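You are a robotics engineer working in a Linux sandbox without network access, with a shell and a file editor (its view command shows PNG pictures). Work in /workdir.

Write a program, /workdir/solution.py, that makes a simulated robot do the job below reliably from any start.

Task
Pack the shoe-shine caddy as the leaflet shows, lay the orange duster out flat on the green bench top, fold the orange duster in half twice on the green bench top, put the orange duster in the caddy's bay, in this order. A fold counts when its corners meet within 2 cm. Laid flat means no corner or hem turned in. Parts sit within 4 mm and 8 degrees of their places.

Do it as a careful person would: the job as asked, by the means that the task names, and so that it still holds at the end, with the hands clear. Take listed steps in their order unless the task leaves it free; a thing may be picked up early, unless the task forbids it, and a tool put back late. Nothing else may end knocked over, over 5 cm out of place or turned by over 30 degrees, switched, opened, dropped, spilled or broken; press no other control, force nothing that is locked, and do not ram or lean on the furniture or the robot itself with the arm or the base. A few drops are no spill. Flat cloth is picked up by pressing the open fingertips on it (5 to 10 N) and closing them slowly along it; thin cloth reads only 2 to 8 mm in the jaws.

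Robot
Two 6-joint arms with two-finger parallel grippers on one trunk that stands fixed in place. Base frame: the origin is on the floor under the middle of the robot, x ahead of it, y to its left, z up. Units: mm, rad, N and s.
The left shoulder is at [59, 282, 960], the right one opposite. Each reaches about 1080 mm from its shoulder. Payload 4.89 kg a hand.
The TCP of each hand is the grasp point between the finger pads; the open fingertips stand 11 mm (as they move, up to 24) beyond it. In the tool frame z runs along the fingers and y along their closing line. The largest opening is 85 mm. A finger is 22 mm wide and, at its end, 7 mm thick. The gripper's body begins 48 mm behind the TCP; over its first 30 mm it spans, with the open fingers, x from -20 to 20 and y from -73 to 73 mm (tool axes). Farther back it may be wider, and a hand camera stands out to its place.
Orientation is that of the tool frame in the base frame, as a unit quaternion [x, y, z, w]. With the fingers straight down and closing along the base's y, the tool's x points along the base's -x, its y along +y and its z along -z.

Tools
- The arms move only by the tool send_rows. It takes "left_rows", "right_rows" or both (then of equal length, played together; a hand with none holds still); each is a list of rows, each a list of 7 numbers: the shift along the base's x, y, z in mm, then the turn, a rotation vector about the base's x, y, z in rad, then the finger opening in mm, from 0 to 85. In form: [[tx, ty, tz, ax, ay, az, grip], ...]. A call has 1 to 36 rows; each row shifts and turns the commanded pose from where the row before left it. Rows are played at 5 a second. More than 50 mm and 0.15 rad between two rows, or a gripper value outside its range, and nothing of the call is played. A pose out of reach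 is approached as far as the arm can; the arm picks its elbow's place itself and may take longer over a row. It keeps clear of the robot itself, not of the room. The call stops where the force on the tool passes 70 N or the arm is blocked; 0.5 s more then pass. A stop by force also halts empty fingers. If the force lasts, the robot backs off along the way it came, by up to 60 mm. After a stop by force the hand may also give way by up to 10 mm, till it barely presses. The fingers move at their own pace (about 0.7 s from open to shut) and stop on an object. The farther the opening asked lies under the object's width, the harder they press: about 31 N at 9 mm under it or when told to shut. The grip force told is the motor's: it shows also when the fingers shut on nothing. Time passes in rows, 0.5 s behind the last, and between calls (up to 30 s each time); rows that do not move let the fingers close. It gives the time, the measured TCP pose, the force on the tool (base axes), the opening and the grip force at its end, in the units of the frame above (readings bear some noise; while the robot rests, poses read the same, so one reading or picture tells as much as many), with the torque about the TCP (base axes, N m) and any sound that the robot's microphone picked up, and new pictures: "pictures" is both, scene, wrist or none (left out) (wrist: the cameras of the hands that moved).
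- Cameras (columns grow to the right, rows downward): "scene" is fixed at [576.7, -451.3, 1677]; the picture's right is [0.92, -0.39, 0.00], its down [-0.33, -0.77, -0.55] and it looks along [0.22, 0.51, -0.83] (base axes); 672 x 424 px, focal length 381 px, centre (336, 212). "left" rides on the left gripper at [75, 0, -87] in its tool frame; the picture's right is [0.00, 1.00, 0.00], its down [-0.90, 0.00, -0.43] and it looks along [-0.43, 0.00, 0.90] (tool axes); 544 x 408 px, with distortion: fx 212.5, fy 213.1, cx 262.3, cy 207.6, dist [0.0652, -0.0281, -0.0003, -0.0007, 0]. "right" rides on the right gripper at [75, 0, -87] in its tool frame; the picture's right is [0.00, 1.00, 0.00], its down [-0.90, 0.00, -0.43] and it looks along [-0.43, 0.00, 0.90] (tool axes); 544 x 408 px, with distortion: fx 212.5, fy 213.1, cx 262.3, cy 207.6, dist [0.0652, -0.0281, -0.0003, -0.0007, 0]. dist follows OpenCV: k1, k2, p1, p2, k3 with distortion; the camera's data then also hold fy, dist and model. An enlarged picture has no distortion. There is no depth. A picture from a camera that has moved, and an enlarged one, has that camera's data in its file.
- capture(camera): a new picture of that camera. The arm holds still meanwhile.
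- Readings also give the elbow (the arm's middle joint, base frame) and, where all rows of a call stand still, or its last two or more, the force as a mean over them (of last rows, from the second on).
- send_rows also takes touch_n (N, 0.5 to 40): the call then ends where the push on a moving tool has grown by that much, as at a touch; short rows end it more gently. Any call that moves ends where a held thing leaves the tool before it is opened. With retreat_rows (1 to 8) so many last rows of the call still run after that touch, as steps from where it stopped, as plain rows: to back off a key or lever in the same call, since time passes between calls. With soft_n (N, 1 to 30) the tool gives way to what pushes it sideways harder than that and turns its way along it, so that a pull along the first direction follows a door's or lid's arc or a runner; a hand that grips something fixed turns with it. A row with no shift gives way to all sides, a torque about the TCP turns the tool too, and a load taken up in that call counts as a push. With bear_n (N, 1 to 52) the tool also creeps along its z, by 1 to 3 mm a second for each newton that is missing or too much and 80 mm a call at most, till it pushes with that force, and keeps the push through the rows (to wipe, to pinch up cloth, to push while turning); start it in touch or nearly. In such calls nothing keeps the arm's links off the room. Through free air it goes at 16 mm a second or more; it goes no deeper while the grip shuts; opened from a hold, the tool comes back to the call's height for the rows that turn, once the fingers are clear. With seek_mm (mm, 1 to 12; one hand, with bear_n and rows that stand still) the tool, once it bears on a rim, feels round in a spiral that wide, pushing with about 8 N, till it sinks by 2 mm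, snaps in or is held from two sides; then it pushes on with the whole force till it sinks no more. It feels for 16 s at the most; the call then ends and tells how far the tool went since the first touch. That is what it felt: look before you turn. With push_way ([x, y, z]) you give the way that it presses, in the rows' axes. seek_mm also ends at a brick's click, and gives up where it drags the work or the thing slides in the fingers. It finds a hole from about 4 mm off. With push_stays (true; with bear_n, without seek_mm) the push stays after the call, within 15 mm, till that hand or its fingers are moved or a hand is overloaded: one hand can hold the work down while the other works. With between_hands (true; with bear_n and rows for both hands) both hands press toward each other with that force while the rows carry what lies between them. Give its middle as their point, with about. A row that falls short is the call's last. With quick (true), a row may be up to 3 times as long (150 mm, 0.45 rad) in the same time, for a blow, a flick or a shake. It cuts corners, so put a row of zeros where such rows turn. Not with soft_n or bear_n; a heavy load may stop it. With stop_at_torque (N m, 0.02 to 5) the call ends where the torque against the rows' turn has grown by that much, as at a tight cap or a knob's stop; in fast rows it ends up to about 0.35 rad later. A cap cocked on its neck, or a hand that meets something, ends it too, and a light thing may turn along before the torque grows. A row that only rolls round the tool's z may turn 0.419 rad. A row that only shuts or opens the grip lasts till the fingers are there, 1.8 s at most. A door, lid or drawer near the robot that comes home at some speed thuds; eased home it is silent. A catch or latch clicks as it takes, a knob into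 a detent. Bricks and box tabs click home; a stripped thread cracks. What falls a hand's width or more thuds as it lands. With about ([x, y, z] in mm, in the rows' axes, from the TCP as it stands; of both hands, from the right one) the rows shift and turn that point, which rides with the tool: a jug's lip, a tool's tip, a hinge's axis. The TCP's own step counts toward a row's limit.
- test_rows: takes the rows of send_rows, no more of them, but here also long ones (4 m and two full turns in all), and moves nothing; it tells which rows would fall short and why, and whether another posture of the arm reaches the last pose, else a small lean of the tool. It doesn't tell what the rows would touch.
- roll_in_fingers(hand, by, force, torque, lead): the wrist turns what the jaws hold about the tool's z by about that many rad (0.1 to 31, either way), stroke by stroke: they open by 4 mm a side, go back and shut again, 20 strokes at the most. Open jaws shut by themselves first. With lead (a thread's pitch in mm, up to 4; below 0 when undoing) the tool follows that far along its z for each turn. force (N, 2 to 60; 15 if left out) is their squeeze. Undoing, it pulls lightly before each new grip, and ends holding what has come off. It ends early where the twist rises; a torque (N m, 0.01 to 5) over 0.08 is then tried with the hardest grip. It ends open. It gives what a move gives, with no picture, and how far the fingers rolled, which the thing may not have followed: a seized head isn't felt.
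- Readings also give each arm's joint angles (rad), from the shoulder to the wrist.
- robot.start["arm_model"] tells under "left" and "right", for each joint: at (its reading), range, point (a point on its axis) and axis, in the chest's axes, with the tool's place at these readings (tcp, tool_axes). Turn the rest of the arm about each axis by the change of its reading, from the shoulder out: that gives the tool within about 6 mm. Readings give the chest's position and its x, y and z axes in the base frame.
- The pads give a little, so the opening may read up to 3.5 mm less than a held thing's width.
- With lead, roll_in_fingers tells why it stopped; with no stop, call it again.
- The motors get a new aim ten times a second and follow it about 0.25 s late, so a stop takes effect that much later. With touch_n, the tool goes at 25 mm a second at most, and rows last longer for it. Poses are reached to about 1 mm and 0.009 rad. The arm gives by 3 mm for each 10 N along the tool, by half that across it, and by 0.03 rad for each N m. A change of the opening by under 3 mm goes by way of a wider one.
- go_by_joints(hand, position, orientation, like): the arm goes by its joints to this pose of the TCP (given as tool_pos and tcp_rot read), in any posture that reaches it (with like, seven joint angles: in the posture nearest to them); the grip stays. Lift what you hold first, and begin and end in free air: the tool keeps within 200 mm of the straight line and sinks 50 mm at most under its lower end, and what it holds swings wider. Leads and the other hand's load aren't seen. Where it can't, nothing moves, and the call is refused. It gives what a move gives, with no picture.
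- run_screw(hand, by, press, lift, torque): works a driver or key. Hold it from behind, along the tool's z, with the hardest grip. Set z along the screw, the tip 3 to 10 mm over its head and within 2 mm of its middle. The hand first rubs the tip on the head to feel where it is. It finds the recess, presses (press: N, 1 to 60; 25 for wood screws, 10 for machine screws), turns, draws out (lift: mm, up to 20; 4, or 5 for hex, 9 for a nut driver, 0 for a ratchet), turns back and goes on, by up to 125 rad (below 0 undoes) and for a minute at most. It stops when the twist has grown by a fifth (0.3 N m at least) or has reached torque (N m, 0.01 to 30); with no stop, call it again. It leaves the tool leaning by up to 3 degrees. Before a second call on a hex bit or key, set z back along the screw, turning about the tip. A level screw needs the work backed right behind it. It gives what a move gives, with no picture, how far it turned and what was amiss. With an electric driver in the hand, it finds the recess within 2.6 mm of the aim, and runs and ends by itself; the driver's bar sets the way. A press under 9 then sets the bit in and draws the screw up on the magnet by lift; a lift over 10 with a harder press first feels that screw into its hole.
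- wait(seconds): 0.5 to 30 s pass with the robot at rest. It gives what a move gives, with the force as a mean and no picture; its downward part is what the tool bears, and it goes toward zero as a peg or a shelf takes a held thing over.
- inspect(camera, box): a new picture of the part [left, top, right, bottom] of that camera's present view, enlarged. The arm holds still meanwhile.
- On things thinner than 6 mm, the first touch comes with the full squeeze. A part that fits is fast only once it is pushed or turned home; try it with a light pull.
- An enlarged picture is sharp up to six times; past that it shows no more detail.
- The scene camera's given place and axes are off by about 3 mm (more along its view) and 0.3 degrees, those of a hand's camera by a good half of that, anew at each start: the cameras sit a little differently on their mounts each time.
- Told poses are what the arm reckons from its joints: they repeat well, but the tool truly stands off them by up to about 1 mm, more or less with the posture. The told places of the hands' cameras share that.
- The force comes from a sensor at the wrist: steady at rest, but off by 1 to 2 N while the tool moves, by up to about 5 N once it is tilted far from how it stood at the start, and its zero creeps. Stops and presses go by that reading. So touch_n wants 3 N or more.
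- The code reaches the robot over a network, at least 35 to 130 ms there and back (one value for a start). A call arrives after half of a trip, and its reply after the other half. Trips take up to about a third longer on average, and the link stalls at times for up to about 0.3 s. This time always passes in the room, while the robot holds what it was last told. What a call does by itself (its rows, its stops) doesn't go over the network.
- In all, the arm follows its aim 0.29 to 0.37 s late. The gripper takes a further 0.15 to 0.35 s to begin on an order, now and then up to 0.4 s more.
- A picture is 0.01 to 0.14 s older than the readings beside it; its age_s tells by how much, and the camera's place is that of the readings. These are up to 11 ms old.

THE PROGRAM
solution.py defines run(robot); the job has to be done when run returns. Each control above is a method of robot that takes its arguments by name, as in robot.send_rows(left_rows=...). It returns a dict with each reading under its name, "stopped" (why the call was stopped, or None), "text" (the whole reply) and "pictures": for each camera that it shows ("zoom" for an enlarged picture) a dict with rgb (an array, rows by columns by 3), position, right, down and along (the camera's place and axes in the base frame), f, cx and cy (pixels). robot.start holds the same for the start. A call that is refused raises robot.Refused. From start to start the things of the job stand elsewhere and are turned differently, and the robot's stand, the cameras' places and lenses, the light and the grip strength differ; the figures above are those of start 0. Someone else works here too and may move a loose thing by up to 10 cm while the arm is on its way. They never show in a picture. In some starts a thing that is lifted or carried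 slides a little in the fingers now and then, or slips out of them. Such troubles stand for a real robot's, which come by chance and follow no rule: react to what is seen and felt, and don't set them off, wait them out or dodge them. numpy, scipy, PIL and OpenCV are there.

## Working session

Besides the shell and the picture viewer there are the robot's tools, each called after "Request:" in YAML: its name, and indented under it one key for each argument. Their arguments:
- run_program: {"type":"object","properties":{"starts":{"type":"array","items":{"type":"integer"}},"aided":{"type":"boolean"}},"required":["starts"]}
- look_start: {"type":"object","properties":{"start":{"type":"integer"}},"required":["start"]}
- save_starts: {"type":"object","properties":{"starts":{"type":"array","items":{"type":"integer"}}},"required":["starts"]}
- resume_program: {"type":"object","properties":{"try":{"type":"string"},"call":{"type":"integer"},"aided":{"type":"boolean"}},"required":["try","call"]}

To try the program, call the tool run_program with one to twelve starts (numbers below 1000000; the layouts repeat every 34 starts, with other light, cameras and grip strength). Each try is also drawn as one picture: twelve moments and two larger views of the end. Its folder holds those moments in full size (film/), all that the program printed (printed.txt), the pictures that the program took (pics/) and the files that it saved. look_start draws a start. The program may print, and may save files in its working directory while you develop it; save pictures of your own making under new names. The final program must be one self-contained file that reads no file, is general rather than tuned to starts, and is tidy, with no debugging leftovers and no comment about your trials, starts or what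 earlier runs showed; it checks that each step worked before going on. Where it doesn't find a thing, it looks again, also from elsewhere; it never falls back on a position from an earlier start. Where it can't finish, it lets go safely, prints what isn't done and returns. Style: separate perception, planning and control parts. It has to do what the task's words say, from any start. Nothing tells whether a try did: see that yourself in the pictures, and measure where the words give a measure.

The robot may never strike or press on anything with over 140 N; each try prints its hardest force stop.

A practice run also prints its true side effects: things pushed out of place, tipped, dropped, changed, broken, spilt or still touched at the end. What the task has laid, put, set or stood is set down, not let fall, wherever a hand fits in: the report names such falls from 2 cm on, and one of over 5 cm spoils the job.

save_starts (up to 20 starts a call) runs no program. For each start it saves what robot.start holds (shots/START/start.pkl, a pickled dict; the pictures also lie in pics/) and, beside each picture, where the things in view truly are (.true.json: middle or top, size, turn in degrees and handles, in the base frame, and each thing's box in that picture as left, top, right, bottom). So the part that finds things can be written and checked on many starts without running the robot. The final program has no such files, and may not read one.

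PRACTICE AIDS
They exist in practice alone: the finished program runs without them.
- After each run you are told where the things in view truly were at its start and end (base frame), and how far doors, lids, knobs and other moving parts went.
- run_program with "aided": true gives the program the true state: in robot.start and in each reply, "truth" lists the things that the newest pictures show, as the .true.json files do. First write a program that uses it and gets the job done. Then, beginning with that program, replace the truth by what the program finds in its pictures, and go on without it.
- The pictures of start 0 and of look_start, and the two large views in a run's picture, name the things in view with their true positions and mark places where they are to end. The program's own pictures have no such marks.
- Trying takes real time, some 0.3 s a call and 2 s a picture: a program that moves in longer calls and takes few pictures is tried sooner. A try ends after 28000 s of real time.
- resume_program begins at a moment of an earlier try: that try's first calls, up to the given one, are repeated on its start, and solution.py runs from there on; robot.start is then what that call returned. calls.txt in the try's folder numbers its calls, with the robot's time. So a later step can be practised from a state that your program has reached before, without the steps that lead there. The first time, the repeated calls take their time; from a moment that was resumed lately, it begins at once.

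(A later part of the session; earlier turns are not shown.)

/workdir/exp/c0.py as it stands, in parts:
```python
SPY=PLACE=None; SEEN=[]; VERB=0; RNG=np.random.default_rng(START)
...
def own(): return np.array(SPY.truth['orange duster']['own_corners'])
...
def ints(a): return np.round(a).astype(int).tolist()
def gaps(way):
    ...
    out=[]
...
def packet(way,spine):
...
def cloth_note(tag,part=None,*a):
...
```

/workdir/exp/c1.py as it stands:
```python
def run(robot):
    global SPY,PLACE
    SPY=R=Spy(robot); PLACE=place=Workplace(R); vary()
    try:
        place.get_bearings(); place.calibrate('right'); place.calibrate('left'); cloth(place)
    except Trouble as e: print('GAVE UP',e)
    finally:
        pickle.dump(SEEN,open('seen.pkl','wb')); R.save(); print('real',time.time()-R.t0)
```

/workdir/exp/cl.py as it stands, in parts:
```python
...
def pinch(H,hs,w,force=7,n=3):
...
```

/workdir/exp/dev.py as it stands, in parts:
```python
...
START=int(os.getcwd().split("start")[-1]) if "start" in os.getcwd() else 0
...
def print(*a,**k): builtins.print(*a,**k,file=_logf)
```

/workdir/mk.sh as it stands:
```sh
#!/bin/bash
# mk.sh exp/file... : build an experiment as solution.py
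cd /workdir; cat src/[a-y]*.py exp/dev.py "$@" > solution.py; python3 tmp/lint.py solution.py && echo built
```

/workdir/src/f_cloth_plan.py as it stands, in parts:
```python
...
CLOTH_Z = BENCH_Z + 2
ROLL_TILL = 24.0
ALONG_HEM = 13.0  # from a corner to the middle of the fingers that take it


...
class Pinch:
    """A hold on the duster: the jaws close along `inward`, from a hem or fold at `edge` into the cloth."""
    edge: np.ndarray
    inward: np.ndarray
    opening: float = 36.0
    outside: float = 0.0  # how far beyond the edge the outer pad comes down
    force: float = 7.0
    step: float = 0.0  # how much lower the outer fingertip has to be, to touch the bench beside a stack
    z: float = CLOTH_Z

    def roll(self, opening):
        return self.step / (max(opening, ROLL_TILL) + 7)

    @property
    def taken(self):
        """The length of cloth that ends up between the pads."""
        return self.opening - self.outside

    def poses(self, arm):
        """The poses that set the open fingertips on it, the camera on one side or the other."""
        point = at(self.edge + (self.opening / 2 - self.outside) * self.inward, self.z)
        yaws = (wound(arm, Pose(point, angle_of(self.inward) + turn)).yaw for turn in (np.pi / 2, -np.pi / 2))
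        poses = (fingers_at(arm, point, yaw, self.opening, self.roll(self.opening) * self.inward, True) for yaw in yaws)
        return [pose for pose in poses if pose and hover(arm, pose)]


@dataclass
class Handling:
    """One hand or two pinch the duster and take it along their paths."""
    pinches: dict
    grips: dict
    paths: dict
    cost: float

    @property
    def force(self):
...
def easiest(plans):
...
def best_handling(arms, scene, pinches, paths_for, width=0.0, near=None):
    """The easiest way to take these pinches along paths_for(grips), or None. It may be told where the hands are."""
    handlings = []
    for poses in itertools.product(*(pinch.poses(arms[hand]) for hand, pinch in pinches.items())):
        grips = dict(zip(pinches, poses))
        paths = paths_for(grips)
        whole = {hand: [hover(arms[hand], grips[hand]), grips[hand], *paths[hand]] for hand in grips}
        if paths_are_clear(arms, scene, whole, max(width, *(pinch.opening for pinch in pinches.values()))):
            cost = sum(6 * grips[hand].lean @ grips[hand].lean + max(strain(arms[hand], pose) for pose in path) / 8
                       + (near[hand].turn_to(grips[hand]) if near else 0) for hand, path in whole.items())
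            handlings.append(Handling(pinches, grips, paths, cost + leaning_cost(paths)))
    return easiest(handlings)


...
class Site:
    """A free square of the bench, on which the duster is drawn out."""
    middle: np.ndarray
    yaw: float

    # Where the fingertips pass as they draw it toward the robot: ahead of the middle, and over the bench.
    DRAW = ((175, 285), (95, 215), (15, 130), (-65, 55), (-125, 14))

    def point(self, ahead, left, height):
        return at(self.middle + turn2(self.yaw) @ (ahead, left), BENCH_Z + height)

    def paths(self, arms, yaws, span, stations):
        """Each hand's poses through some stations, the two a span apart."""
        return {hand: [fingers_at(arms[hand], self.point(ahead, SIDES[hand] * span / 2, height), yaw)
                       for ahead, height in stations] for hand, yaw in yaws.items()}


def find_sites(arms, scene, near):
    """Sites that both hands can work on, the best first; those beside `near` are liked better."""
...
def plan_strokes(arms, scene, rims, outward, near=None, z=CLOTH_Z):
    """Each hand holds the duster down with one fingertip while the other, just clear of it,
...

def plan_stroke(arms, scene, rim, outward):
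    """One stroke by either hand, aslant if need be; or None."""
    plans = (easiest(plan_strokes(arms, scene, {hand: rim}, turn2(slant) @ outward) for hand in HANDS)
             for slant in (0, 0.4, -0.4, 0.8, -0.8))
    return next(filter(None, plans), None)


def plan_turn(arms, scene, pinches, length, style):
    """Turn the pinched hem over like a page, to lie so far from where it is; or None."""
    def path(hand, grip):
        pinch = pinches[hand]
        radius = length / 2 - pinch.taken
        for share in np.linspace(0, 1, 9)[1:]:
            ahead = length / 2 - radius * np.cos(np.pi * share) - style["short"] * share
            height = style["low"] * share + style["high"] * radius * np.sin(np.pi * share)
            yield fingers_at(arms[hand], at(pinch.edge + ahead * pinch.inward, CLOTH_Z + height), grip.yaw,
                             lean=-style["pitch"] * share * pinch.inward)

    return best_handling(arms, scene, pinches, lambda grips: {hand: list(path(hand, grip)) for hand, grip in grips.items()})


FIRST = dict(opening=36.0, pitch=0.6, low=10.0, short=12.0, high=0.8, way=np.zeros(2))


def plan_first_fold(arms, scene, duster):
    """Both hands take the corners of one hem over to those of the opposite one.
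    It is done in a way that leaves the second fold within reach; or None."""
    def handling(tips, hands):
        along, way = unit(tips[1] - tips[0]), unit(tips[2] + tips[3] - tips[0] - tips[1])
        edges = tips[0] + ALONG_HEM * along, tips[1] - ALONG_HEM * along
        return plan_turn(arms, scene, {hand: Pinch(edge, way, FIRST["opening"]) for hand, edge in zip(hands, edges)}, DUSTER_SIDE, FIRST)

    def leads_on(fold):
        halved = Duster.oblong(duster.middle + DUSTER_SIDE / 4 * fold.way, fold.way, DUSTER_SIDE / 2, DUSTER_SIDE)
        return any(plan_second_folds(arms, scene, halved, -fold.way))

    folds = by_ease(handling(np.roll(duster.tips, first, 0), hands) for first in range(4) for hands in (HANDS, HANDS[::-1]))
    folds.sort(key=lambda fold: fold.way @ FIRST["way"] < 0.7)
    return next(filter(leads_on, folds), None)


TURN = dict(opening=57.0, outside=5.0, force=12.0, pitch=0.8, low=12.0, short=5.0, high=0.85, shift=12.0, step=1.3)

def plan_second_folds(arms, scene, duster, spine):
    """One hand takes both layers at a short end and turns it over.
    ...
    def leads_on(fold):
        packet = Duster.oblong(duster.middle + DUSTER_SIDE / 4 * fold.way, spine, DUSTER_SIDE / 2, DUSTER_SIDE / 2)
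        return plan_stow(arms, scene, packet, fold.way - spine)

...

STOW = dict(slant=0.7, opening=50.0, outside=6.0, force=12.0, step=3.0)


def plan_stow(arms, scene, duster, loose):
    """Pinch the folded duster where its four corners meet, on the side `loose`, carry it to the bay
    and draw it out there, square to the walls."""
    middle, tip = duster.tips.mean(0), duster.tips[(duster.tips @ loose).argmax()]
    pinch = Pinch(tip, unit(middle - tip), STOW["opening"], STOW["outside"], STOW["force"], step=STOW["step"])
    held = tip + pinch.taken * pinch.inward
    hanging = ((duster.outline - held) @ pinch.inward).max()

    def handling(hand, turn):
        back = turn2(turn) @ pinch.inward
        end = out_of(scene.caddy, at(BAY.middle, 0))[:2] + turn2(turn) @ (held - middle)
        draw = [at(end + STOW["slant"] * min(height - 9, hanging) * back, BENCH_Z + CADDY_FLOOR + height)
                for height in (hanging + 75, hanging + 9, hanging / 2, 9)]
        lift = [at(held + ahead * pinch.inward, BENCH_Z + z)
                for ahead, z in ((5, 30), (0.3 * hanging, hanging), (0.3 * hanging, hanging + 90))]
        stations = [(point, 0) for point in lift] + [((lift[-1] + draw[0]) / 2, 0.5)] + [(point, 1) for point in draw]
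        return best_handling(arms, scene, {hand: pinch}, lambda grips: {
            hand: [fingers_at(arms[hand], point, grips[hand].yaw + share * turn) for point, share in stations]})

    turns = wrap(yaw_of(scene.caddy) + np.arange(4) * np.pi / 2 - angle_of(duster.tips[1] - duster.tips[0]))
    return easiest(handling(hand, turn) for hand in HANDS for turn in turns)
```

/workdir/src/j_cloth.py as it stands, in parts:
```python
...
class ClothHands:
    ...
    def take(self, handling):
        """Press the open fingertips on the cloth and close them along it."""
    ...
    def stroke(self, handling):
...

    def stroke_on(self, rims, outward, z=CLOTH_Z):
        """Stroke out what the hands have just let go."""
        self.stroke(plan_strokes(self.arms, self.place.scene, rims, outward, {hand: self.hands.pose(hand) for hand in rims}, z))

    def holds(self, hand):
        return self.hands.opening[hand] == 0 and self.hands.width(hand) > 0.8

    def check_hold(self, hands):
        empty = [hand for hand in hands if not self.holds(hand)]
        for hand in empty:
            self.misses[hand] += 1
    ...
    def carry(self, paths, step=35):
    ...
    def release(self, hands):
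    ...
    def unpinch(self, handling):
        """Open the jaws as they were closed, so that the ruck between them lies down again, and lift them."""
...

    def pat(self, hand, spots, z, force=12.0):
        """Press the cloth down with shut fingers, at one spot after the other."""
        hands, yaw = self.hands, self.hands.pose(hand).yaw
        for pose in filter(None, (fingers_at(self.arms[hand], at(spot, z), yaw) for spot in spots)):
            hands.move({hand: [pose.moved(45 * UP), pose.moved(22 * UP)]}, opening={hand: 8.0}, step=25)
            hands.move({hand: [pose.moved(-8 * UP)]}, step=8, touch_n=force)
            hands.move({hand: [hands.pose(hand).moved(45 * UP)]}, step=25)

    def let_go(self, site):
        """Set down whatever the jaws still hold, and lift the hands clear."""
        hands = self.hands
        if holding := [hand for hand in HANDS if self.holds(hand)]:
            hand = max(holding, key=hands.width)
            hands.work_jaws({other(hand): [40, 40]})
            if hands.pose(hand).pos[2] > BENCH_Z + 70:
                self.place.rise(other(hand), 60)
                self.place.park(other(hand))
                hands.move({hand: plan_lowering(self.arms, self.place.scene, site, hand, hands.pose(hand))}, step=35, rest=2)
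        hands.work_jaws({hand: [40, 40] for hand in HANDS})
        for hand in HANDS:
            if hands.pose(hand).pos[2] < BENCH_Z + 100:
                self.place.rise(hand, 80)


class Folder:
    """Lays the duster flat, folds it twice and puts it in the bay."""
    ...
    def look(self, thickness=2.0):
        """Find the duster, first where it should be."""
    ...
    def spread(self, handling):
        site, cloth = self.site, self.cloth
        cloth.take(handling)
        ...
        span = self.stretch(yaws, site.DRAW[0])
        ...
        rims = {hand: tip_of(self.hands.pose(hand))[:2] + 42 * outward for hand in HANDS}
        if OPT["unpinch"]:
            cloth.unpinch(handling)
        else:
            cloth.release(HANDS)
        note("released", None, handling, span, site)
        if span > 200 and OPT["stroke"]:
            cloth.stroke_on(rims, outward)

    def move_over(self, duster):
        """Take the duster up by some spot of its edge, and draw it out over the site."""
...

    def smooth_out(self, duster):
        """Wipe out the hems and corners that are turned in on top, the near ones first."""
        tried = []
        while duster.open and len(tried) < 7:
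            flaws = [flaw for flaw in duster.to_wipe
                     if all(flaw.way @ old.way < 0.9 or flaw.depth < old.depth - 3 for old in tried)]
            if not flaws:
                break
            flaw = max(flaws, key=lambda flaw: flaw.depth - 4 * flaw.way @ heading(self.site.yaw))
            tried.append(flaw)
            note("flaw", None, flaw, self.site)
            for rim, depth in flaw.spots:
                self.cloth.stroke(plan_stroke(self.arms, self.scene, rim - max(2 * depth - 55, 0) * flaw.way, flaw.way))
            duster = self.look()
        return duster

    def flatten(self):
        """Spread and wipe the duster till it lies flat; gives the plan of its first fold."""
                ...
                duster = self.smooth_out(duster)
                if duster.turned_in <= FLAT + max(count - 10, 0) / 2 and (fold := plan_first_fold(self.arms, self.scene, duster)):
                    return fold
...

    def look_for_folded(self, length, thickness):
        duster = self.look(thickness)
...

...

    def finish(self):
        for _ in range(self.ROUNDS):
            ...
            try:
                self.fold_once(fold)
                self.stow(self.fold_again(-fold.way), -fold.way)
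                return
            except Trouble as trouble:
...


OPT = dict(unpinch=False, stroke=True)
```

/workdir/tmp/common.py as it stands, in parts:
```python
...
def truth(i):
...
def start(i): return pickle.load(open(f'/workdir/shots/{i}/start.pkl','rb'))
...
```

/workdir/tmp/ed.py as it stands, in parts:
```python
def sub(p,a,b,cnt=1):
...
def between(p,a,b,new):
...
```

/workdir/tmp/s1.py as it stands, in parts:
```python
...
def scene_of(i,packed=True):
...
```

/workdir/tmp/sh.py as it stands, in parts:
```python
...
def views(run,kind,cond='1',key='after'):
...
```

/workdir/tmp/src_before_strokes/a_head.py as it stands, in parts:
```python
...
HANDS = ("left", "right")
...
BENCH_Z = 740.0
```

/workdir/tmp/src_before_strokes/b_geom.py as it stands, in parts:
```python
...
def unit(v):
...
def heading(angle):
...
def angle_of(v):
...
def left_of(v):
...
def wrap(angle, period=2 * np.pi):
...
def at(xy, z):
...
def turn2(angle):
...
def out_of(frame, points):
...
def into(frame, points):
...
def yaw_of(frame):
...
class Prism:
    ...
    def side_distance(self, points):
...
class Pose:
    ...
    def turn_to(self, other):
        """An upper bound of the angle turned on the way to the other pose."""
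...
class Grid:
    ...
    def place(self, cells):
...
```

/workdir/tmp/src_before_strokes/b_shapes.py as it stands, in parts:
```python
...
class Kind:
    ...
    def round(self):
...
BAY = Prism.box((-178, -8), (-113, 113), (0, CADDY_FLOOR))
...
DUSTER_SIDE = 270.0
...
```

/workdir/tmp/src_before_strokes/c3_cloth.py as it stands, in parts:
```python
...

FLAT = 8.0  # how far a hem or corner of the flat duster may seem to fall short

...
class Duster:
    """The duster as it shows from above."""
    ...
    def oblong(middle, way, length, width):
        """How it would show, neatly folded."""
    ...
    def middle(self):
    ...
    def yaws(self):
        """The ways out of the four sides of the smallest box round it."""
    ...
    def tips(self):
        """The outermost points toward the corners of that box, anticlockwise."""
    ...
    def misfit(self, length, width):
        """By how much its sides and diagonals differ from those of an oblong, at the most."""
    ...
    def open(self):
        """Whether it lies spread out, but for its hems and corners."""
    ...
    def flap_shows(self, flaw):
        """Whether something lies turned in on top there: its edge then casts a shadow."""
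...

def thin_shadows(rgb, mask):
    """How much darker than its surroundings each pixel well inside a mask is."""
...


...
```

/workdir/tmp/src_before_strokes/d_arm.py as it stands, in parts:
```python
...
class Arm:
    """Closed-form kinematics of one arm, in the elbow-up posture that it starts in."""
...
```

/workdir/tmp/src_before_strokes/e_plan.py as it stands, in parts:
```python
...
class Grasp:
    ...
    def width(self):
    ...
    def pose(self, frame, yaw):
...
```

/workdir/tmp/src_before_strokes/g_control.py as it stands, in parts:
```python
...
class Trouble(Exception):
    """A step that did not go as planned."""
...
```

```bash
cd /workdir/tmp; python3 - <<'EOF'
from ed import *
F='src/f_cloth_plan.py'; J='src/j_cloth.py'; C='src/c3_cloth.py'
sub(C,'FLAT = 8.0  #','FLAT = 10.0  #')
between(C,'    @property\n    def to_wipe','def thin_shadows','''    @property
    def turned_in(self):
        if not self.open:
            return np.inf
        return max(0.7 * self.misfit(DUSTER_SIDE, DUSTER_SIDE), *(flaw.depth for flaw in self.flaws))

    def lanes(self, way):
        """The ends and the middle of the side that faces a way, and the way square out of that side."""
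        side = np.argmax((self.side_middles - self.middle) @ way)
        a, b = self.tips[side], self.tips[(side + 1) % 4]
        along = unit(b - a)
        return [a + ALONG_HEM * along, (a + b) / 2, b - ALONG_HEM * along], -left_of(along)

    def curl(self, rim, outward):
        """How far in from a point of the rim the shadow of a turned-back hem or fold lies; 0 if there is none."""
        depths = np.arange(6, 92)
        lane = rim - depths[:, None, None] * outward + np.arange(-6, 7, 3)[:, None] * left_of(outward)
        shadow = np.median(ndimage.maximum_filter1d(self.shadows(lane), 5, axis=0), axis=1)
        return depths[shadow > 0.14].max(initial=2) - 2


''')
sub(C,'FLAT = 10.0 ','ALONG_HEM = 13.0  # from a corner to the middle of the fingers that work on it\nFLAT = 10.0 ')
sub(F,'ALONG_HEM = 13.0  # from a corner to the middle of the fingers that take it\n','')
sub(F,'((175, 285), (95, 215), (15, 130), (-65, 55), (-125, 14))','((185, 285), (110, 215), (30, 130), (-50, 55), (-110, 14))')
between(F,'def plan_stroke(arms','def plan_turn','''def plan_stroke(arms, scene, rim, outward, z=CLOTH_Z, near=None):
    """One stroke by either hand, aslant if need be; or None."""
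    plans = (easiest(plan_strokes(arms, scene, {hand: rim}, turn2(slant) @ outward, near, z) for hand in HANDS)
             for slant in (0, 0.4, -0.4, 0.8, -0.8))
    return next(filter(None, plans), None)


''')
sub(F,'''+ (near[hand].turn_to(grips[hand]) if near else 0) for''','''+ (near[hand].turn_to(grips[hand]) + np.linalg.norm(near[hand].pos - grips[hand].pos) / 300 if near else 0)
                       for''')
sub(F,'FIRST = dict(opening=36.0, pitch=0.6, low=10.0, short=12.0, high=0.8, way=np.zeros(2))','FIRST = dict(opening=36.0, pitch=0.0, low=10.0, short=12.0, high=0.8)')
sub(F,'def plan_first_fold(arms, scene, duster):\n    """Both hands take the corners of one hem over to those of the opposite one.','def plan_first_fold(arms, scene, site, duster):\n    """Both hands take the far corners over to the near ones, or else the other way.')
sub(F,'''    folds.sort(key=lambda fold: fold.way @ FIRST["way"] < 0.7)
    return next(filter(leads_on, folds), None)''','''    return next((fold for sense in (-1, 1) for fold in folds
                 if sense * fold.way @ heading(site.yaw) > 0.7 and leads_on(fold)), None)''')
sub(F,'force=12.0, pitch=0.8, low=12.0, short=5.0, high=0.85, shift=12.0, step=1.3)','force=14.0, pitch=0.8, low=12.0, short=5.0, high=0.85, shift=12.0, step=2.0)')
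sub(F,'plan_stow(arms, scene, packet, fold.way - spine)','plan_stow(arms, scene, packet, fold.way, spine)')
sub(F,'step=3.0)\n\n\ndef plan_stow(arms, scene, duster, loose):','step=3.0, corner=True)\n\n\ndef plan_stow(arms, scene, duster, way, spine):')
sub(F,'''    middle, tip = duster.tips.mean(0), duster.tips[(duster.tips @ loose).argmax()]
''','''    middle = duster.tips.mean(0)
    tip = duster.tips[(duster.tips @ (way - spine)).argmax()] if STOW["corner"] else duster.lanes(-way)[0][1]
''')
sub(J,'''    def stroke_on(self, rims, outward, z=CLOTH_Z):
        """Stroke out what the hands have just let go."""
        self.stroke(plan_strokes(self.arms, self.place.scene, rims, outward, {hand: self.hands.pose(hand) for hand in rims}, z))
''','''    def stroke_on(self, rims, outward, z=CLOTH_Z):
        """Stroke out what the hands have just let go."""
        self.stroke(plan_strokes(self.arms, self.place.scene, rims, outward, {hand: self.hands.pose(hand) for hand in rims}, z))

    def stroke_out(self, rim, outward, depth, z=CLOTH_Z):
        """Stroke out a flap that falls short of a point of the rim by so much."""
        for back in (min(2 * depth - 45, 35), 0)[depth < 27:]:
            near = {hand: self.hands.pose(hand) for hand in HANDS}
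            self.stroke(plan_stroke(self.arms, self.place.scene, rim - back * outward, outward, z, near))
''')
between(J,'    def pat(self','    def let_go','')
between(J,'        if OPT["unpinch"]:','    def move_over','''        cloth.release(HANDS)
        if span > 200:
            cloth.stroke_on(rims, outward)

''')
between(J,'    def smooth_out','    def flatten','''    def smooth_out(self, duster):
        """Stroke out the hems and corners that are turned in on top, as the near ones always are.
        What is tucked under comes on top when the duster is turned over."""
        for _ in range(2):
            flaws = [flaw for flaw in duster.flaws if flaw.depth > FLAT] if FLAT < duster.turned_in < 30 else []
            if not flaws or not all(flaw.way @ heading(self.site.yaw) < -0.3 or duster.flap_shows(flaw)
                                    for flaw in flaws if flaw.depth > max(flaw.depth for flaw in flaws) - 1):
                break
            flaw = max(flaws, key=lambda flaw: flaw.depth - 4 * flaw.way @ heading(self.site.yaw))
            note("flaw", None, flaw, self.site)
            for rim, depth in flaw.spots:
                if depth > 0.7 * FLAT:
                    self.cloth.stroke_out(rim, flaw.way, depth)
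            duster = self.look()
        return duster

''')
sub(J,'plan_first_fold(self.arms, self.scene, duster)','plan_first_fold(self.arms, self.scene, self.site, duster)')
between(J,'    def look_for_folded','    def finish','''    def neaten(self, way, length, thickness):
        """Stroke out what is turned back at the side that has just been folded a way, and check the fold."""
        for last in (False, False, False, True):
            duster = self.look(thickness)
            note("neaten", None, duster, way, length, self)
            if duster.misfit(length, DUSTER_SIDE / 2) > 25:
                break
            rims, outward = duster.lanes(way)
            curls = [duster.curl(rim, outward) for rim in rims]
            if max(curls) < (20 if last else 14):
                return duster
            for rim, curl in zip(rims, curls):
                if curl >= 14 and not last:
                    self.cloth.stroke_out(rim, outward, curl, BENCH_Z + thickness)
        raise Trouble("it is not folded neatly")

    def fold_once(self, fold):
        self.cloth.take(fold)
        self.cloth.carry(fold.paths, step=25)
        self.cloth.release(HANDS)
        self.cloth.stroke_on({hand: pinch.edge + DUSTER_SIDE * pinch.inward for hand, pinch in fold.pinches.items()}, fold.way, CLOTH_Z + 1)
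        self.expected = self.expected + DUSTER_SIDE / 4 * fold.way
        return self.neaten(fold.way, DUSTER_SIDE, 4)

    def fold_again(self, duster, spine):
        """Fold the halved duster across its spine; gives how it lies then, and the way that its end was turned."""
        fold = next(plan_second_folds(self.arms, self.scene, duster, spine), None)
        if fold is None:
            raise Trouble("the second fold is out of reach")
        self.cloth.take(fold)
        self.cloth.carry(fold.paths, step=25)
        note("laid", None, fold)
        self.cloth.release(fold.paths)
        note("turned", None, fold, spine)
        self.expected = self.expected + DUSTER_SIDE / 4 * fold.way
        return self.neaten(fold.way, DUSTER_SIDE / 2, 8), fold.way

    def stow(self, duster, way, spine):
        handling = plan_stow(self.arms, self.scene, duster, way, spine)
        if handling is None:
            raise Trouble("there is no way to the bay")
        self.cloth.take(handling)
        self.cloth.carry(handling.paths, step=25)
        note("laid", None, handling)
        self.cloth.unpinch(handling)
        self.expected = out_of(self.scene.caddy, at(BAY.middle, 0))[:2]
        duster = self.look(8)
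        note("stowed", None, handling, duster, self, way, spine)

''')
sub(J,'''                self.fold_once(fold)
                self.stow(self.fold_again(-fold.way), -fold.way)
''','''                self.stow(*self.fold_again(self.fold_once(fold), -fold.way), -fold.way)
''')
sub(J,'''

OPT = dict(unpinch=False, stroke=True)''','')
EOF
cd ..; cat > exp/v.py <<'EOF'
REC=[]; CUR={}
def state():
    t=SPY.truth['orange duster']; return dict(n=SPY.n,C=own(),open=t['lies_open'],top=t['top_z'])
def record(kind,**k): REC.append(dict(kind=kind,after=state(),**k)); pickle.dump(REC,open('rec.pkl','wb'))
def vnote(tag,part=None,*a):
    H=PLACE.hands
    if tag=='turned': CUR.update(spine=a[1],width=CUR['w'])
    elif tag=='laid': CUR['w']=H.width(next(iter(a[0].paths))); cloth_note(tag,part,*a)
    elif tag=='neaten':
        d,way,length,F=a; rims,out=d.lanes(way); curls=[int(d.curl(r,out)) for r in rims]
        if length>200: record('fold1',way=way); print('FOLD1',curls,*gaps(way))
        else: record('fold2',way=way,**CUR); print('FOLD2',curls if (rims[0]-rims[2])@CUR['spine']<0 else curls[::-1],*packet(way,CUR['spine']))
    elif tag=='stowed':
        hd,d,F,way,spine=a; (h,p),=hd.pinches.items(); T=turn2(hd.paths[h][-1].yaw-hd.grips[h].yaw); way,spine=T@way,T@spine
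        def show(d): record('stow',way=way,spine=spine,corner=STOW['corner'],width=CUR['w']); print('STOWED',*packet(way,spine),'wall',ints(BAY.side_distance(into(F.scene.caddy,np.c_[d.outline,0*d.outline[:,0]])).max()),'turn',ints(np.degrees(wrap(d.yaws[0]-yaw_of(F.scene.caddy),np.pi/2))))
        show(d)
        if d.misfit(135,135)<40:
            tip=d.tips[(d.tips@(way-spine)).argmax()]; out=unit(tip-d.tips.mean(0))
            if not STOW['corner']: rims,o=d.lanes(-way); F.cloth.stroke_out(rims[1],o,0,757); show(F.look(8))
            F.cloth.stroke_out(tip-3*out,out,0,757); show(F.look(8))
    else:
        cloth_note(tag,part,*a)
        if tag=='seen' and (SPY.n>250 or time.time()-SPY.t0>1300): raise KeyError('budget')
note=vnote
def vary():
    STOW.update(corner=START in (1,3,5,7,10,16)); TURN.update(opening=57. if START in (1,2,5,6,10,14) else 48.); print(STOW['corner'],TURN['opening'])
def cloth(place):
    try: Folder(place).finish()
    except KeyError as e: print(e)
EOF
./mk.sh exp/c0.py exp/v.py exp/c1.py; cd tmp; python3 - <<'EOF'
import sys; sys.argv=['x']
from sh import *
for s,r,n,v,z,d,C in views('065',['fold1','fold2']):
    rims,o=d.lanes(r['way']); print(r['kind'][-1],s,n,[int(d.curl(q,o)) for q in rims],end=' | ')
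EOF
cat > s7.py <<'EOF'
from s1 import *
for i in map(int,sys.argv[1:]):
    sc=scene_of(i); s=start(i); arms={h:Arm(s,h) for h in HANDS}; t0=time.time()
    dd={**truth(i),**truth(i+34)}['orange duster']; c=np.array(dd['centre'][:2]); site=next(find_sites(arms,sc,c)); t1=time.time()
    d=Duster.oblong(site.middle-15*heading(site.yaw),heading(site.yaw),270,270); out=f'{i} {site.middle.astype(int)} {site.yaw} '
    for p in (0,1):
        STOW['corner']=p; f=plan_first_fold(arms,sc,site,d); out+=f'fold {f and (int(np.degrees(wrap(angle_of(f.way)-site.yaw))),float(round(f.cost,1)))} '
        if f: out+=str([(list(g.grips)[0][0],float(round(g.cost,1))) for g in plan_second_folds(arms,sc,Duster.oblong(d.middle+67*f.way,f.way,135,270),-f.way)])
    b=out_of(sc.caddy,at(BAY.middle,0))[:2]
    out+=''.join('y' if plan_stroke(arms,sc,b+(92 if k%2 else 67)*heading(k*np.pi/4),heading(k*np.pi/4),757) else '-' for k in range(8))
    print(out,f'{time.time()-t0:.0f}s',flush=True)
EOF
(python3 s7.py 0 1 2 6 8 9 > o1.txt 2>&1 &  python3 s7.py 11 12 13 17 > o2.txt 2>&1; wait); cat o1.txt o2.txt
```

```text
built
1 1 181 [18, 0, 10] | 2 1 194 [24, 42, 70] | 1 2 178 [7, 0, 11] | 2 2 189 [27, 21, 0] | 1 3 109 [0, 0, 0] | 2 3 122 [89, 69, 53] | 1 4 144 [0, 0, 0] | 2 4 155 [37, 45, 17] | 1 5 110 [0, 0, 0] | 2 5 122 [0, 20, 0] | 1 7 97 [24, 0, 0] | 2 7 108 [73, 77, 69] | 1 7 195 [0, 0, 8] | 2 7 207 [37, 46, 26] | 1 9 165 [0, 0, 0] | 2 9 176 [44, 68, 0] | 1 9 248 [0, 0, 0] | 2 9 259 [14, 19, 19] | 1 10 81 [13, 0, 17] | 2 10 92 [16, 21, 10] | 1 14 100 [0, 0, 0] | 2 14 111 [71, 22, 13] | 1 14 243 [11, 0, 0] | 2 14 255 [25, 32, 0] | 1 16 112 [0, 0, 0] | 2 16 123 [72, 81, 81] | 1 16 225 [0, 0, 0] | 2 16 236 [52, 75, 80] | 1 17 119 [0, 35, 0] | 1 17 251 [24, 0, 0] | 0 [ 835 -260] 0.25 fold (-180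, 3.3) [('r', 0.6)]fold (-180, 3.3) [('r', 0.6)]yyyyyyyy 3s
1 [560 340] -0.25 fold (-180, 0.0) [('r', 0.5), ('l', 0.6)]fold (-180, 0.0) [('r', 0.5), ('l', 0.6)]yyyyyyyy 5s
2 [810 365] -0.5 fold (-180, 2.1) [('l', 0.6), ('l', 0.6)]fold (-180, 2.1) [('l', 0.6), ('l', 0.6)]yyyyyyyy 3s
6 [510 365] 0.0 fold (-180, 0.0) [('l', 0.6), ('l', 0.6)]fold (-180, 0.0) [('l', 0.6), ('l', 0.6)]yyyyyyyy 4s
8 [ 785 -260] 0.25 fold (-180, 1.0) [('r', 0.6)]fold (-180, 1.0) [('r', 0.6)]yyyyyyyy 3s
9 [560 365] -0.25 fold (-180, 0.0) [('l', 0.6), ('l', 0.6)]fold (-180, 0.0) [('l', 0.6), ('l', 0.6)]yyyyyyyy 4s
11 [835 240] -0.25 fold (-180, 2.6) [('l', 0.6), ('l', 0.6)]fold (-180, 2.6) [('l', 0.6), ('l', 0.6)]yyyyyyyy 3s
12 [ 560 -335] 0.25 fold (-180, 0.0) [('l', 0.5), ('r', 0.6)]fold (-180, 0.0) [('l', 0.5), ('r', 0.6)]yyyyyyyy 5s
13 [810 390] -0.5 fold (-180, 2.8) [('l', 0.6), ('l', 0.6)]fold (-180, 2.8) [('l', 0.6), ('l', 0.6)]yyyyyyyy 3s
17 [660 415] -0.5 fold (-180, 0.5) [('l', 0.6), ('l', 0.6)]fold (-180, 0.5) [('l', 0.6), ('l', 0.6)]yyyyyyyy 4s
```

```bash
cd /workdir; ls; wc -l src/*.py exp/*.py solution.py; ./mk.sh exp/c0.py exp/v.py exp/c1.py
```

```text
__pycache__
exp
mk.sh
pics
runs
shots
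solution.py
src
start0
tmp
    19 src/a_head.py
   233 src/b_geom.py
   107 src/b_shapes.py
   145 src/c1_see.py
   239 src/c2_things.py
   235 src/c3_cloth.py
    75 src/d_arm.py
   352 src/e_plan.py
   354 src/f_cloth_plan.py
    99 src/g_control.py
   145 src/h_work.py
   192 src/i_pack.py
   309 src/j_cloth.py
    37 exp/c0.py
     8 exp/c1.py
    29 exp/cl.py
    67 exp/core0.py
    34 exp/dev.py
    10 exp/e1.py
    13 exp/e2.py
    17 exp/e3.py
    25 exp/e4.py
    44 exp/e5.py
    13 exp/e6.py
    25 exp/e7.py
    11 exp/e8.py
    49 exp/f1.py
    31 exp/pk.py
    18 exp/rs.py
    29 exp/v.py
     2 exp/x1.py
  2612 solution.py
  5578 total
built
```

```bash
cd /workdir; cat src/j_cloth.py
```

```text
# ======================================================================================
# The job: the duster
# ======================================================================================

class ClothHands:
    """What the hands do with cloth: pinch, carry, release, wipe and pat."""

    def __init__(self, place):
        self.place, self.hands, self.arms = place, place.hands, place.arms
        self.misses = dict.fromkeys(HANDS, 0)  # pinches in a row that each hand has lost

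    def press_down(self, openings, force, **options):
        for _ in range(3):
            self.hands.work_jaws({hand: [opening] * 4 for hand, opening in openings.items()},
                                 bear_n=force, push_way=DOWN, **options)
            if min(self.hands.force(hand)[2] for hand in openings) > 0.6 * force:
                break

    def set_on(self, handling):
        """Bring the fingertips down on the cloth, and press."""
        hands, grips = self.hands, handling.grips
        openings = {hand: pinch.opening for hand, pinch in handling.pinches.items()}
        self.place.bring({hand: hover(self.arms[hand], grip) for hand, grip in grips.items()}, max(openings.values()))
        hands.move({hand: [grip.moved(25 * UP)] for hand, grip in grips.items()}, opening=openings)
        hands.move({hand: [grip.moved(3 * UP)] for hand, grip in grips.items()}, step=8, touch_n=10)
        self.press_down(openings, handling.force)

    def slide_jaws(self, handling, last, step):
        """Change the openings while pressing down. The inner fingertips stay where they are."""
        count = 1 + int(min(abs(pinch.opening - last) for pinch in handling.pinches.values()) / step)
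        rows = {}
        for hand, pinch in handling.pinches.items():
            widths = np.linspace(pinch.opening, last, count)
            rows[hand] = np.array([[*pinch.inward * (a - b) / 2, fingertip(b) - fingertip(a),
                                    *left_of(pinch.inward) * (pinch.roll(a) - pinch.roll(b)), 0, b]
                                   for a, b in zip(widths, widths[1:])])
        self.hands.send(rows, bear_n=handling.force, push_way=DOWN)

    def take(self, handling):
        """Press the open fingertips on the cloth and close them along it."""
        hands, grips = self.hands, handling.grips
        note("plan", None, handling)
        self.set_on(handling)
        self.slide_jaws(handling, 9.0, 3.3)
        hands.work_jaws({hand: [0] for hand in grips})
        for _ in range(3):
            if min(hands.squeeze(hand) for hand in grips) < 12:
                hands.send({hand: np.tile([0, 0, 0.4, 0, 0, 0, 0], (4, 1)) for hand in grips})
        note("pinched", None, handling)
        self.check_hold(grips)

    def stroke(self, handling):
        if handling:
            self.set_on(handling)
            self.slide_jaws(handling, STROKE["wide"], 6.0)
            self.draw_back(handling.grips)

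    def stroke_on(self, rims, outward, z=CLOTH_Z):
        """Stroke out what the hands have just let go."""
        self.stroke(plan_strokes(self.arms, self.place.scene, rims, outward, {hand: self.hands.pose(hand) for hand in rims}, z))

    def stroke_out(self, rim, outward, depth, z=CLOTH_Z):
        """Stroke out a flap that falls short of a point of the rim by so much."""
        for back in (min(2 * depth - 45, 35), 0)[depth < 27:]:
            near = {hand: self.hands.pose(hand) for hand in HANDS}
            self.stroke(plan_stroke(self.arms, self.place.scene, rim - back * outward, outward, z, near))

    def holds(self, hand):
        return self.hands.opening[hand] == 0 and self.hands.width(hand) > 0.8

    def check_hold(self, hands):
        empty = [hand for hand in hands if not self.holds(hand)]
        for hand in empty:
            self.misses[hand] += 1
        if empty:
            raise Trouble("it is not in the jaws")

    def carry(self, paths, step=35):
        try:
            self.place.follow(paths, step=step, rest=2)
        finally:
            self.check_hold(paths)

    def draw_back(self, hands):
        """Draw the fingers back along themselves."""
        poses = {hand: self.hands.pose(hand) for hand in hands}
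        self.hands.move({hand: [pose.moved(-50 * pose.rot[:, 2])] for hand, pose in poses.items()}, step=17)

    def release(self, hands):
        self.hands.work_jaws({hand: [27, 27] for hand in hands})
        self.draw_back(hands)

    def unpinch(self, handling):
        """Open the jaws as they were closed, so that the ruck between them lies down again, and lift them."""
        hands, rows = self.hands, {}
        for hand, pinch in handling.pinches.items():
            inward = turn2(hands.pose(hand).yaw - handling.grips[hand].yaw) @ pinch.inward
            rows[hand] = np.array([[*-inward * pinch.opening / 8, 0, 0, 0, 0, share * pinch.opening]
                                   for share in (0.3, 0.55, 0.8, 1.05)])
        hands.send(rows)
        hands.move({hand: [hands.pose(hand).moved(30 * UP)] for hand in rows}, step=15)
        for hand in rows:
            self.place.rise(hand, 60)

    def let_go(self, site):
        """Set down whatever the jaws still hold, and lift the hands clear."""
        hands = self.hands
        if holding := [hand for hand in HANDS if self.holds(hand)]:
            hand = max(holding, key=hands.width)
            hands.work_jaws({other(hand): [40, 40]})
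            if hands.pose(hand).pos[2] > BENCH_Z + 70:
                self.place.rise(other(hand), 60)
                self.place.park(other(hand))
                hands.move({hand: plan_lowering(self.arms, self.place.scene, site, hand, hands.pose(hand))}, step=35, rest=2)
        hands.work_jaws({hand: [40, 40] for hand in HANDS})
        for hand in HANDS:
            if hands.pose(hand).pos[2] < BENCH_Z + 100:
                self.place.rise(hand, 80)


class Folder:
    """Lays the duster flat, folds it twice and puts it in the bay."""

    ROUNDS, SPREADS = 5, 24

    def __init__(self, place):
        self.place, self.hands, self.scene, self.arms = place, place.hands, place.scene, place.arms
        self.cloth = ClothHands(place)
        self.expected = out_of(self.scene.caddy, (-30, 290, 0))[:2]
        self.site = None
        self.chance = np.random.default_rng(0)

    def look(self, thickness=2.0):
        """Find the duster, first where it should be."""
        spots = [self.expected] + [out_of(self.scene.caddy, (x, y, 0))[:2] for x, y in
                                   ((-30, 290), (-30, -290), (-60, 0), (-30, 560), (220, 400), (-30, -480), (220, -380))]
        for spot in spots:
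            for distance in (420, 490):
                hand = self.place.nearer_hand(spot)
                aim = spot + 0.1 * distance * unit(self.arms[hand].base[:2] - spot)
                sights = self.place.look(hand, aim, distance) or self.place.look(other(hand), aim, distance)
                duster = find_duster(sights[0], self.scene, self.scene.floor_at(spot) + thickness) if sights else None
                if duster is None:
                    break
                self.expected = spot = duster.middle
                if duster.whole or distance > 420:
                    note("seen", None, duster)
                    return duster
        raise Trouble("the duster is not to be seen")

    def recover(self, trouble):
        print(f"duster: {trouble}; looking again")
        self.cloth.let_go(self.site)

    def stretch(self, yaws, station):
        """Draw the hands apart till the cloth between them is taut; gives their span then."""
        hands, site = self.hands, self.site
        across = at(left_of(heading(site.yaw)), 0)

        def span():
            return (tip_of(hands.pose("left")) - tip_of(hands.pose("right"))) @ across

        def pull():
            return (hands.force("right") - hands.force("left")) @ across / 2

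        slack = pull()
        for _ in range(6):
            paths = site.paths(self.arms, yaws, min(span() + 90, 375), [station])
            if span() > 370 or not paths_are_clear(self.arms, self.scene, paths, 0):
                break
            hands.move(paths, step=2.5, touch_n=3)
            hands.work_jaws({hand: [0, 0, 0] for hand in HANDS})
            self.cloth.check_hold(HANDS)
            if pull() - slack > 1.5:
                return span() - (pull() - slack - 1.0) / 0.6
        return span()

    def spread(self, handling):
        site, cloth = self.site, self.cloth
        cloth.take(handling)
        cloth.carry({hand: path[:1 - len(site.DRAW)] for hand, path in handling.paths.items()})
        self.expected, cloth.misses = site.middle, dict.fromkeys(HANDS, 0)
        yaws = {hand: path[-1].yaw for hand, path in handling.paths.items()}
        span = self.stretch(yaws, site.DRAW[0])
        draws = (site.paths(self.arms, yaws, width, site.DRAW) for width in np.arange(span, 90, -20))
        planned = {hand: path[-len(site.DRAW):] for hand, path in handling.paths.items()}
        cloth.carry(next((paths for paths in draws if paths_are_clear(self.arms, self.scene, paths, 30)), planned))
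        outward = -heading(site.yaw)
        rims = {hand: tip_of(self.hands.pose(hand))[:2] + 42 * outward for hand in HANDS}
        cloth.release(HANDS)
        if span > 200:
            cloth.stroke_on(rims, outward)

    def move_over(self, duster):
        """Take the duster up by some spot of its edge, and draw it out over the site."""
        outline = duster.outline
        for tried, i in enumerate(self.chance.integers(len(outline), size=40)):
            inward = left_of(unit(outline[(i + 12) % len(outline)] - outline[i - 12]))
            edge = outline[i] + 1.5 * max(tried - 10, 0) * inward
            pinch = Pinch(edge, inward, 50.0, z=self.scene.floor_at(edge) + 2)
            if handling := plan_move(self.arms, self.scene, self.site, pinch):
                self.cloth.take(handling)
                self.cloth.carry(handling.paths)
                self.cloth.unpinch(handling)
                self.expected = self.site.middle
                return
        raise Trouble("it can't be taken up")

    def smooth_out(self, duster):
        """Stroke out the hems and corners that are turned in on top, as the near ones always are.
        What is tucked under comes on top when the duster is turned over."""
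        for _ in range(2):
            flaws = [flaw for flaw in duster.flaws if flaw.depth > FLAT] if FLAT < duster.turned_in < 30 else []
            if not flaws or not all(flaw.way @ heading(self.site.yaw) < -0.3 or duster.flap_shows(flaw)
                                    for flaw in flaws if flaw.depth > max(flaw.depth for flaw in flaws) - 1):
                break
            flaw = max(flaws, key=lambda flaw: flaw.depth - 4 * flaw.way @ heading(self.site.yaw))
            note("flaw", None, flaw, self.site)
            for rim, depth in flaw.spots:
                if depth > 0.7 * FLAT:
                    self.cloth.stroke_out(rim, flaw.way, depth)
            duster = self.look()
        return duster

    def flatten(self):
        """Spread and wipe the duster till it lies flat; gives the plan of its first fold."""
        best, stale = 0.0, 0
        for count in range(self.SPREADS):
            duster = self.look()
            self.site = self.site or next(find_sites(self.arms, self.scene, duster.middle), None)
            if self.site is None:
                raise Trouble("there is no room to lay the duster out")
            try:
                duster = self.smooth_out(duster)
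                if duster.turned_in <= FLAT + max(count - 10, 0) / 2 and (fold := plan_first_fold(self.arms, self.scene, self.site, duster)):
                    return fold
                best, stale = (duster.share, 0) if duster.share > min(best + 0.03, 0.85) else (best, stale + 1)
                spreads = list(itertools.islice(plan_spreads(self.arms, self.scene, self.site, duster, self.cloth.misses), 2))
                if spreads and stale < 4:
                    self.spread(spreads[-1 if stale == 2 else 0])
                else:
                    best = 0.0
                    self.move_over(duster)
            except Trouble as trouble:
                self.recover(trouble)
        raise Trouble("the duster does not lie flat")

    def neaten(self, way, length, thickness):
        """Stroke out what is turned back at the side that has just been folded a way, and check the fold."""
        for last in (False, False, False, True):
            duster = self.look(thickness)
            note("neaten", None, duster, way, length, self)
            if duster.misfit(length, DUSTER_SIDE / 2) > 25:
                break
            rims, outward = duster.lanes(way)
            curls = [duster.curl(rim, outward) for rim in rims]
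            if max(curls) < (20 if last else 14):
                return duster
            for rim, curl in zip(rims, curls):
                if curl >= 14 and not last:
                    self.cloth.stroke_out(rim, outward, curl, BENCH_Z + thickness)
        raise Trouble("it is not folded neatly")

    def fold_once(self, fold):
        self.cloth.take(fold)
        self.cloth.carry(fold.paths, step=25)
        self.cloth.release(HANDS)
        self.cloth.stroke_on({hand: pinch.edge + DUSTER_SIDE * pinch.inward for hand, pinch in fold.pinches.items()}, fold.way, CLOTH_Z + 1)
        self.expected = self.expected + DUSTER_SIDE / 4 * fold.way
        return self.neaten(fold.way, DUSTER_SIDE, 4)

    def fold_again(self, duster, spine):
        """Fold the halved duster across its spine; gives how it lies then, and the way that its end was turned."""
        fold = next(plan_second_folds(self.arms, self.scene, duster, spine), None)
        if fold is None:
            raise Trouble("the second fold is out of reach")
        self.cloth.take(fold)
        self.cloth.carry(fold.paths, step=25)
        note("laid", None, fold)
        self.cloth.release(fold.paths)
        note("turned", None, fold, spine)
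        self.expected = self.expected + DUSTER_SIDE / 4 * fold.way
        return self.neaten(fold.way, DUSTER_SIDE / 2, 8), fold.way

    def stow(self, duster, way, spine):
        handling = plan_stow(self.arms, self.scene, duster, way, spine)
        if handling is None:
            raise Trouble("there is no way to the bay")
        self.cloth.take(handling)
        self.cloth.carry(handling.paths, step=25)
        note("laid", None, handling)
        self.cloth.unpinch(handling)
        self.expected = out_of(self.scene.caddy, at(BAY.middle, 0))[:2]
        duster = self.look(8)
        note("stowed", None, handling, duster, self, way, spine)

    def finish(self):
        for _ in range(self.ROUNDS):
            fold = self.flatten()
            note("flat")
            try:
                self.stow(*self.fold_again(self.fold_once(fold), -fold.way), -fold.way)
                return
            except Trouble as trouble:
                self.recover(trouble)
        raise Trouble("the duster is not folded in the bay")
```

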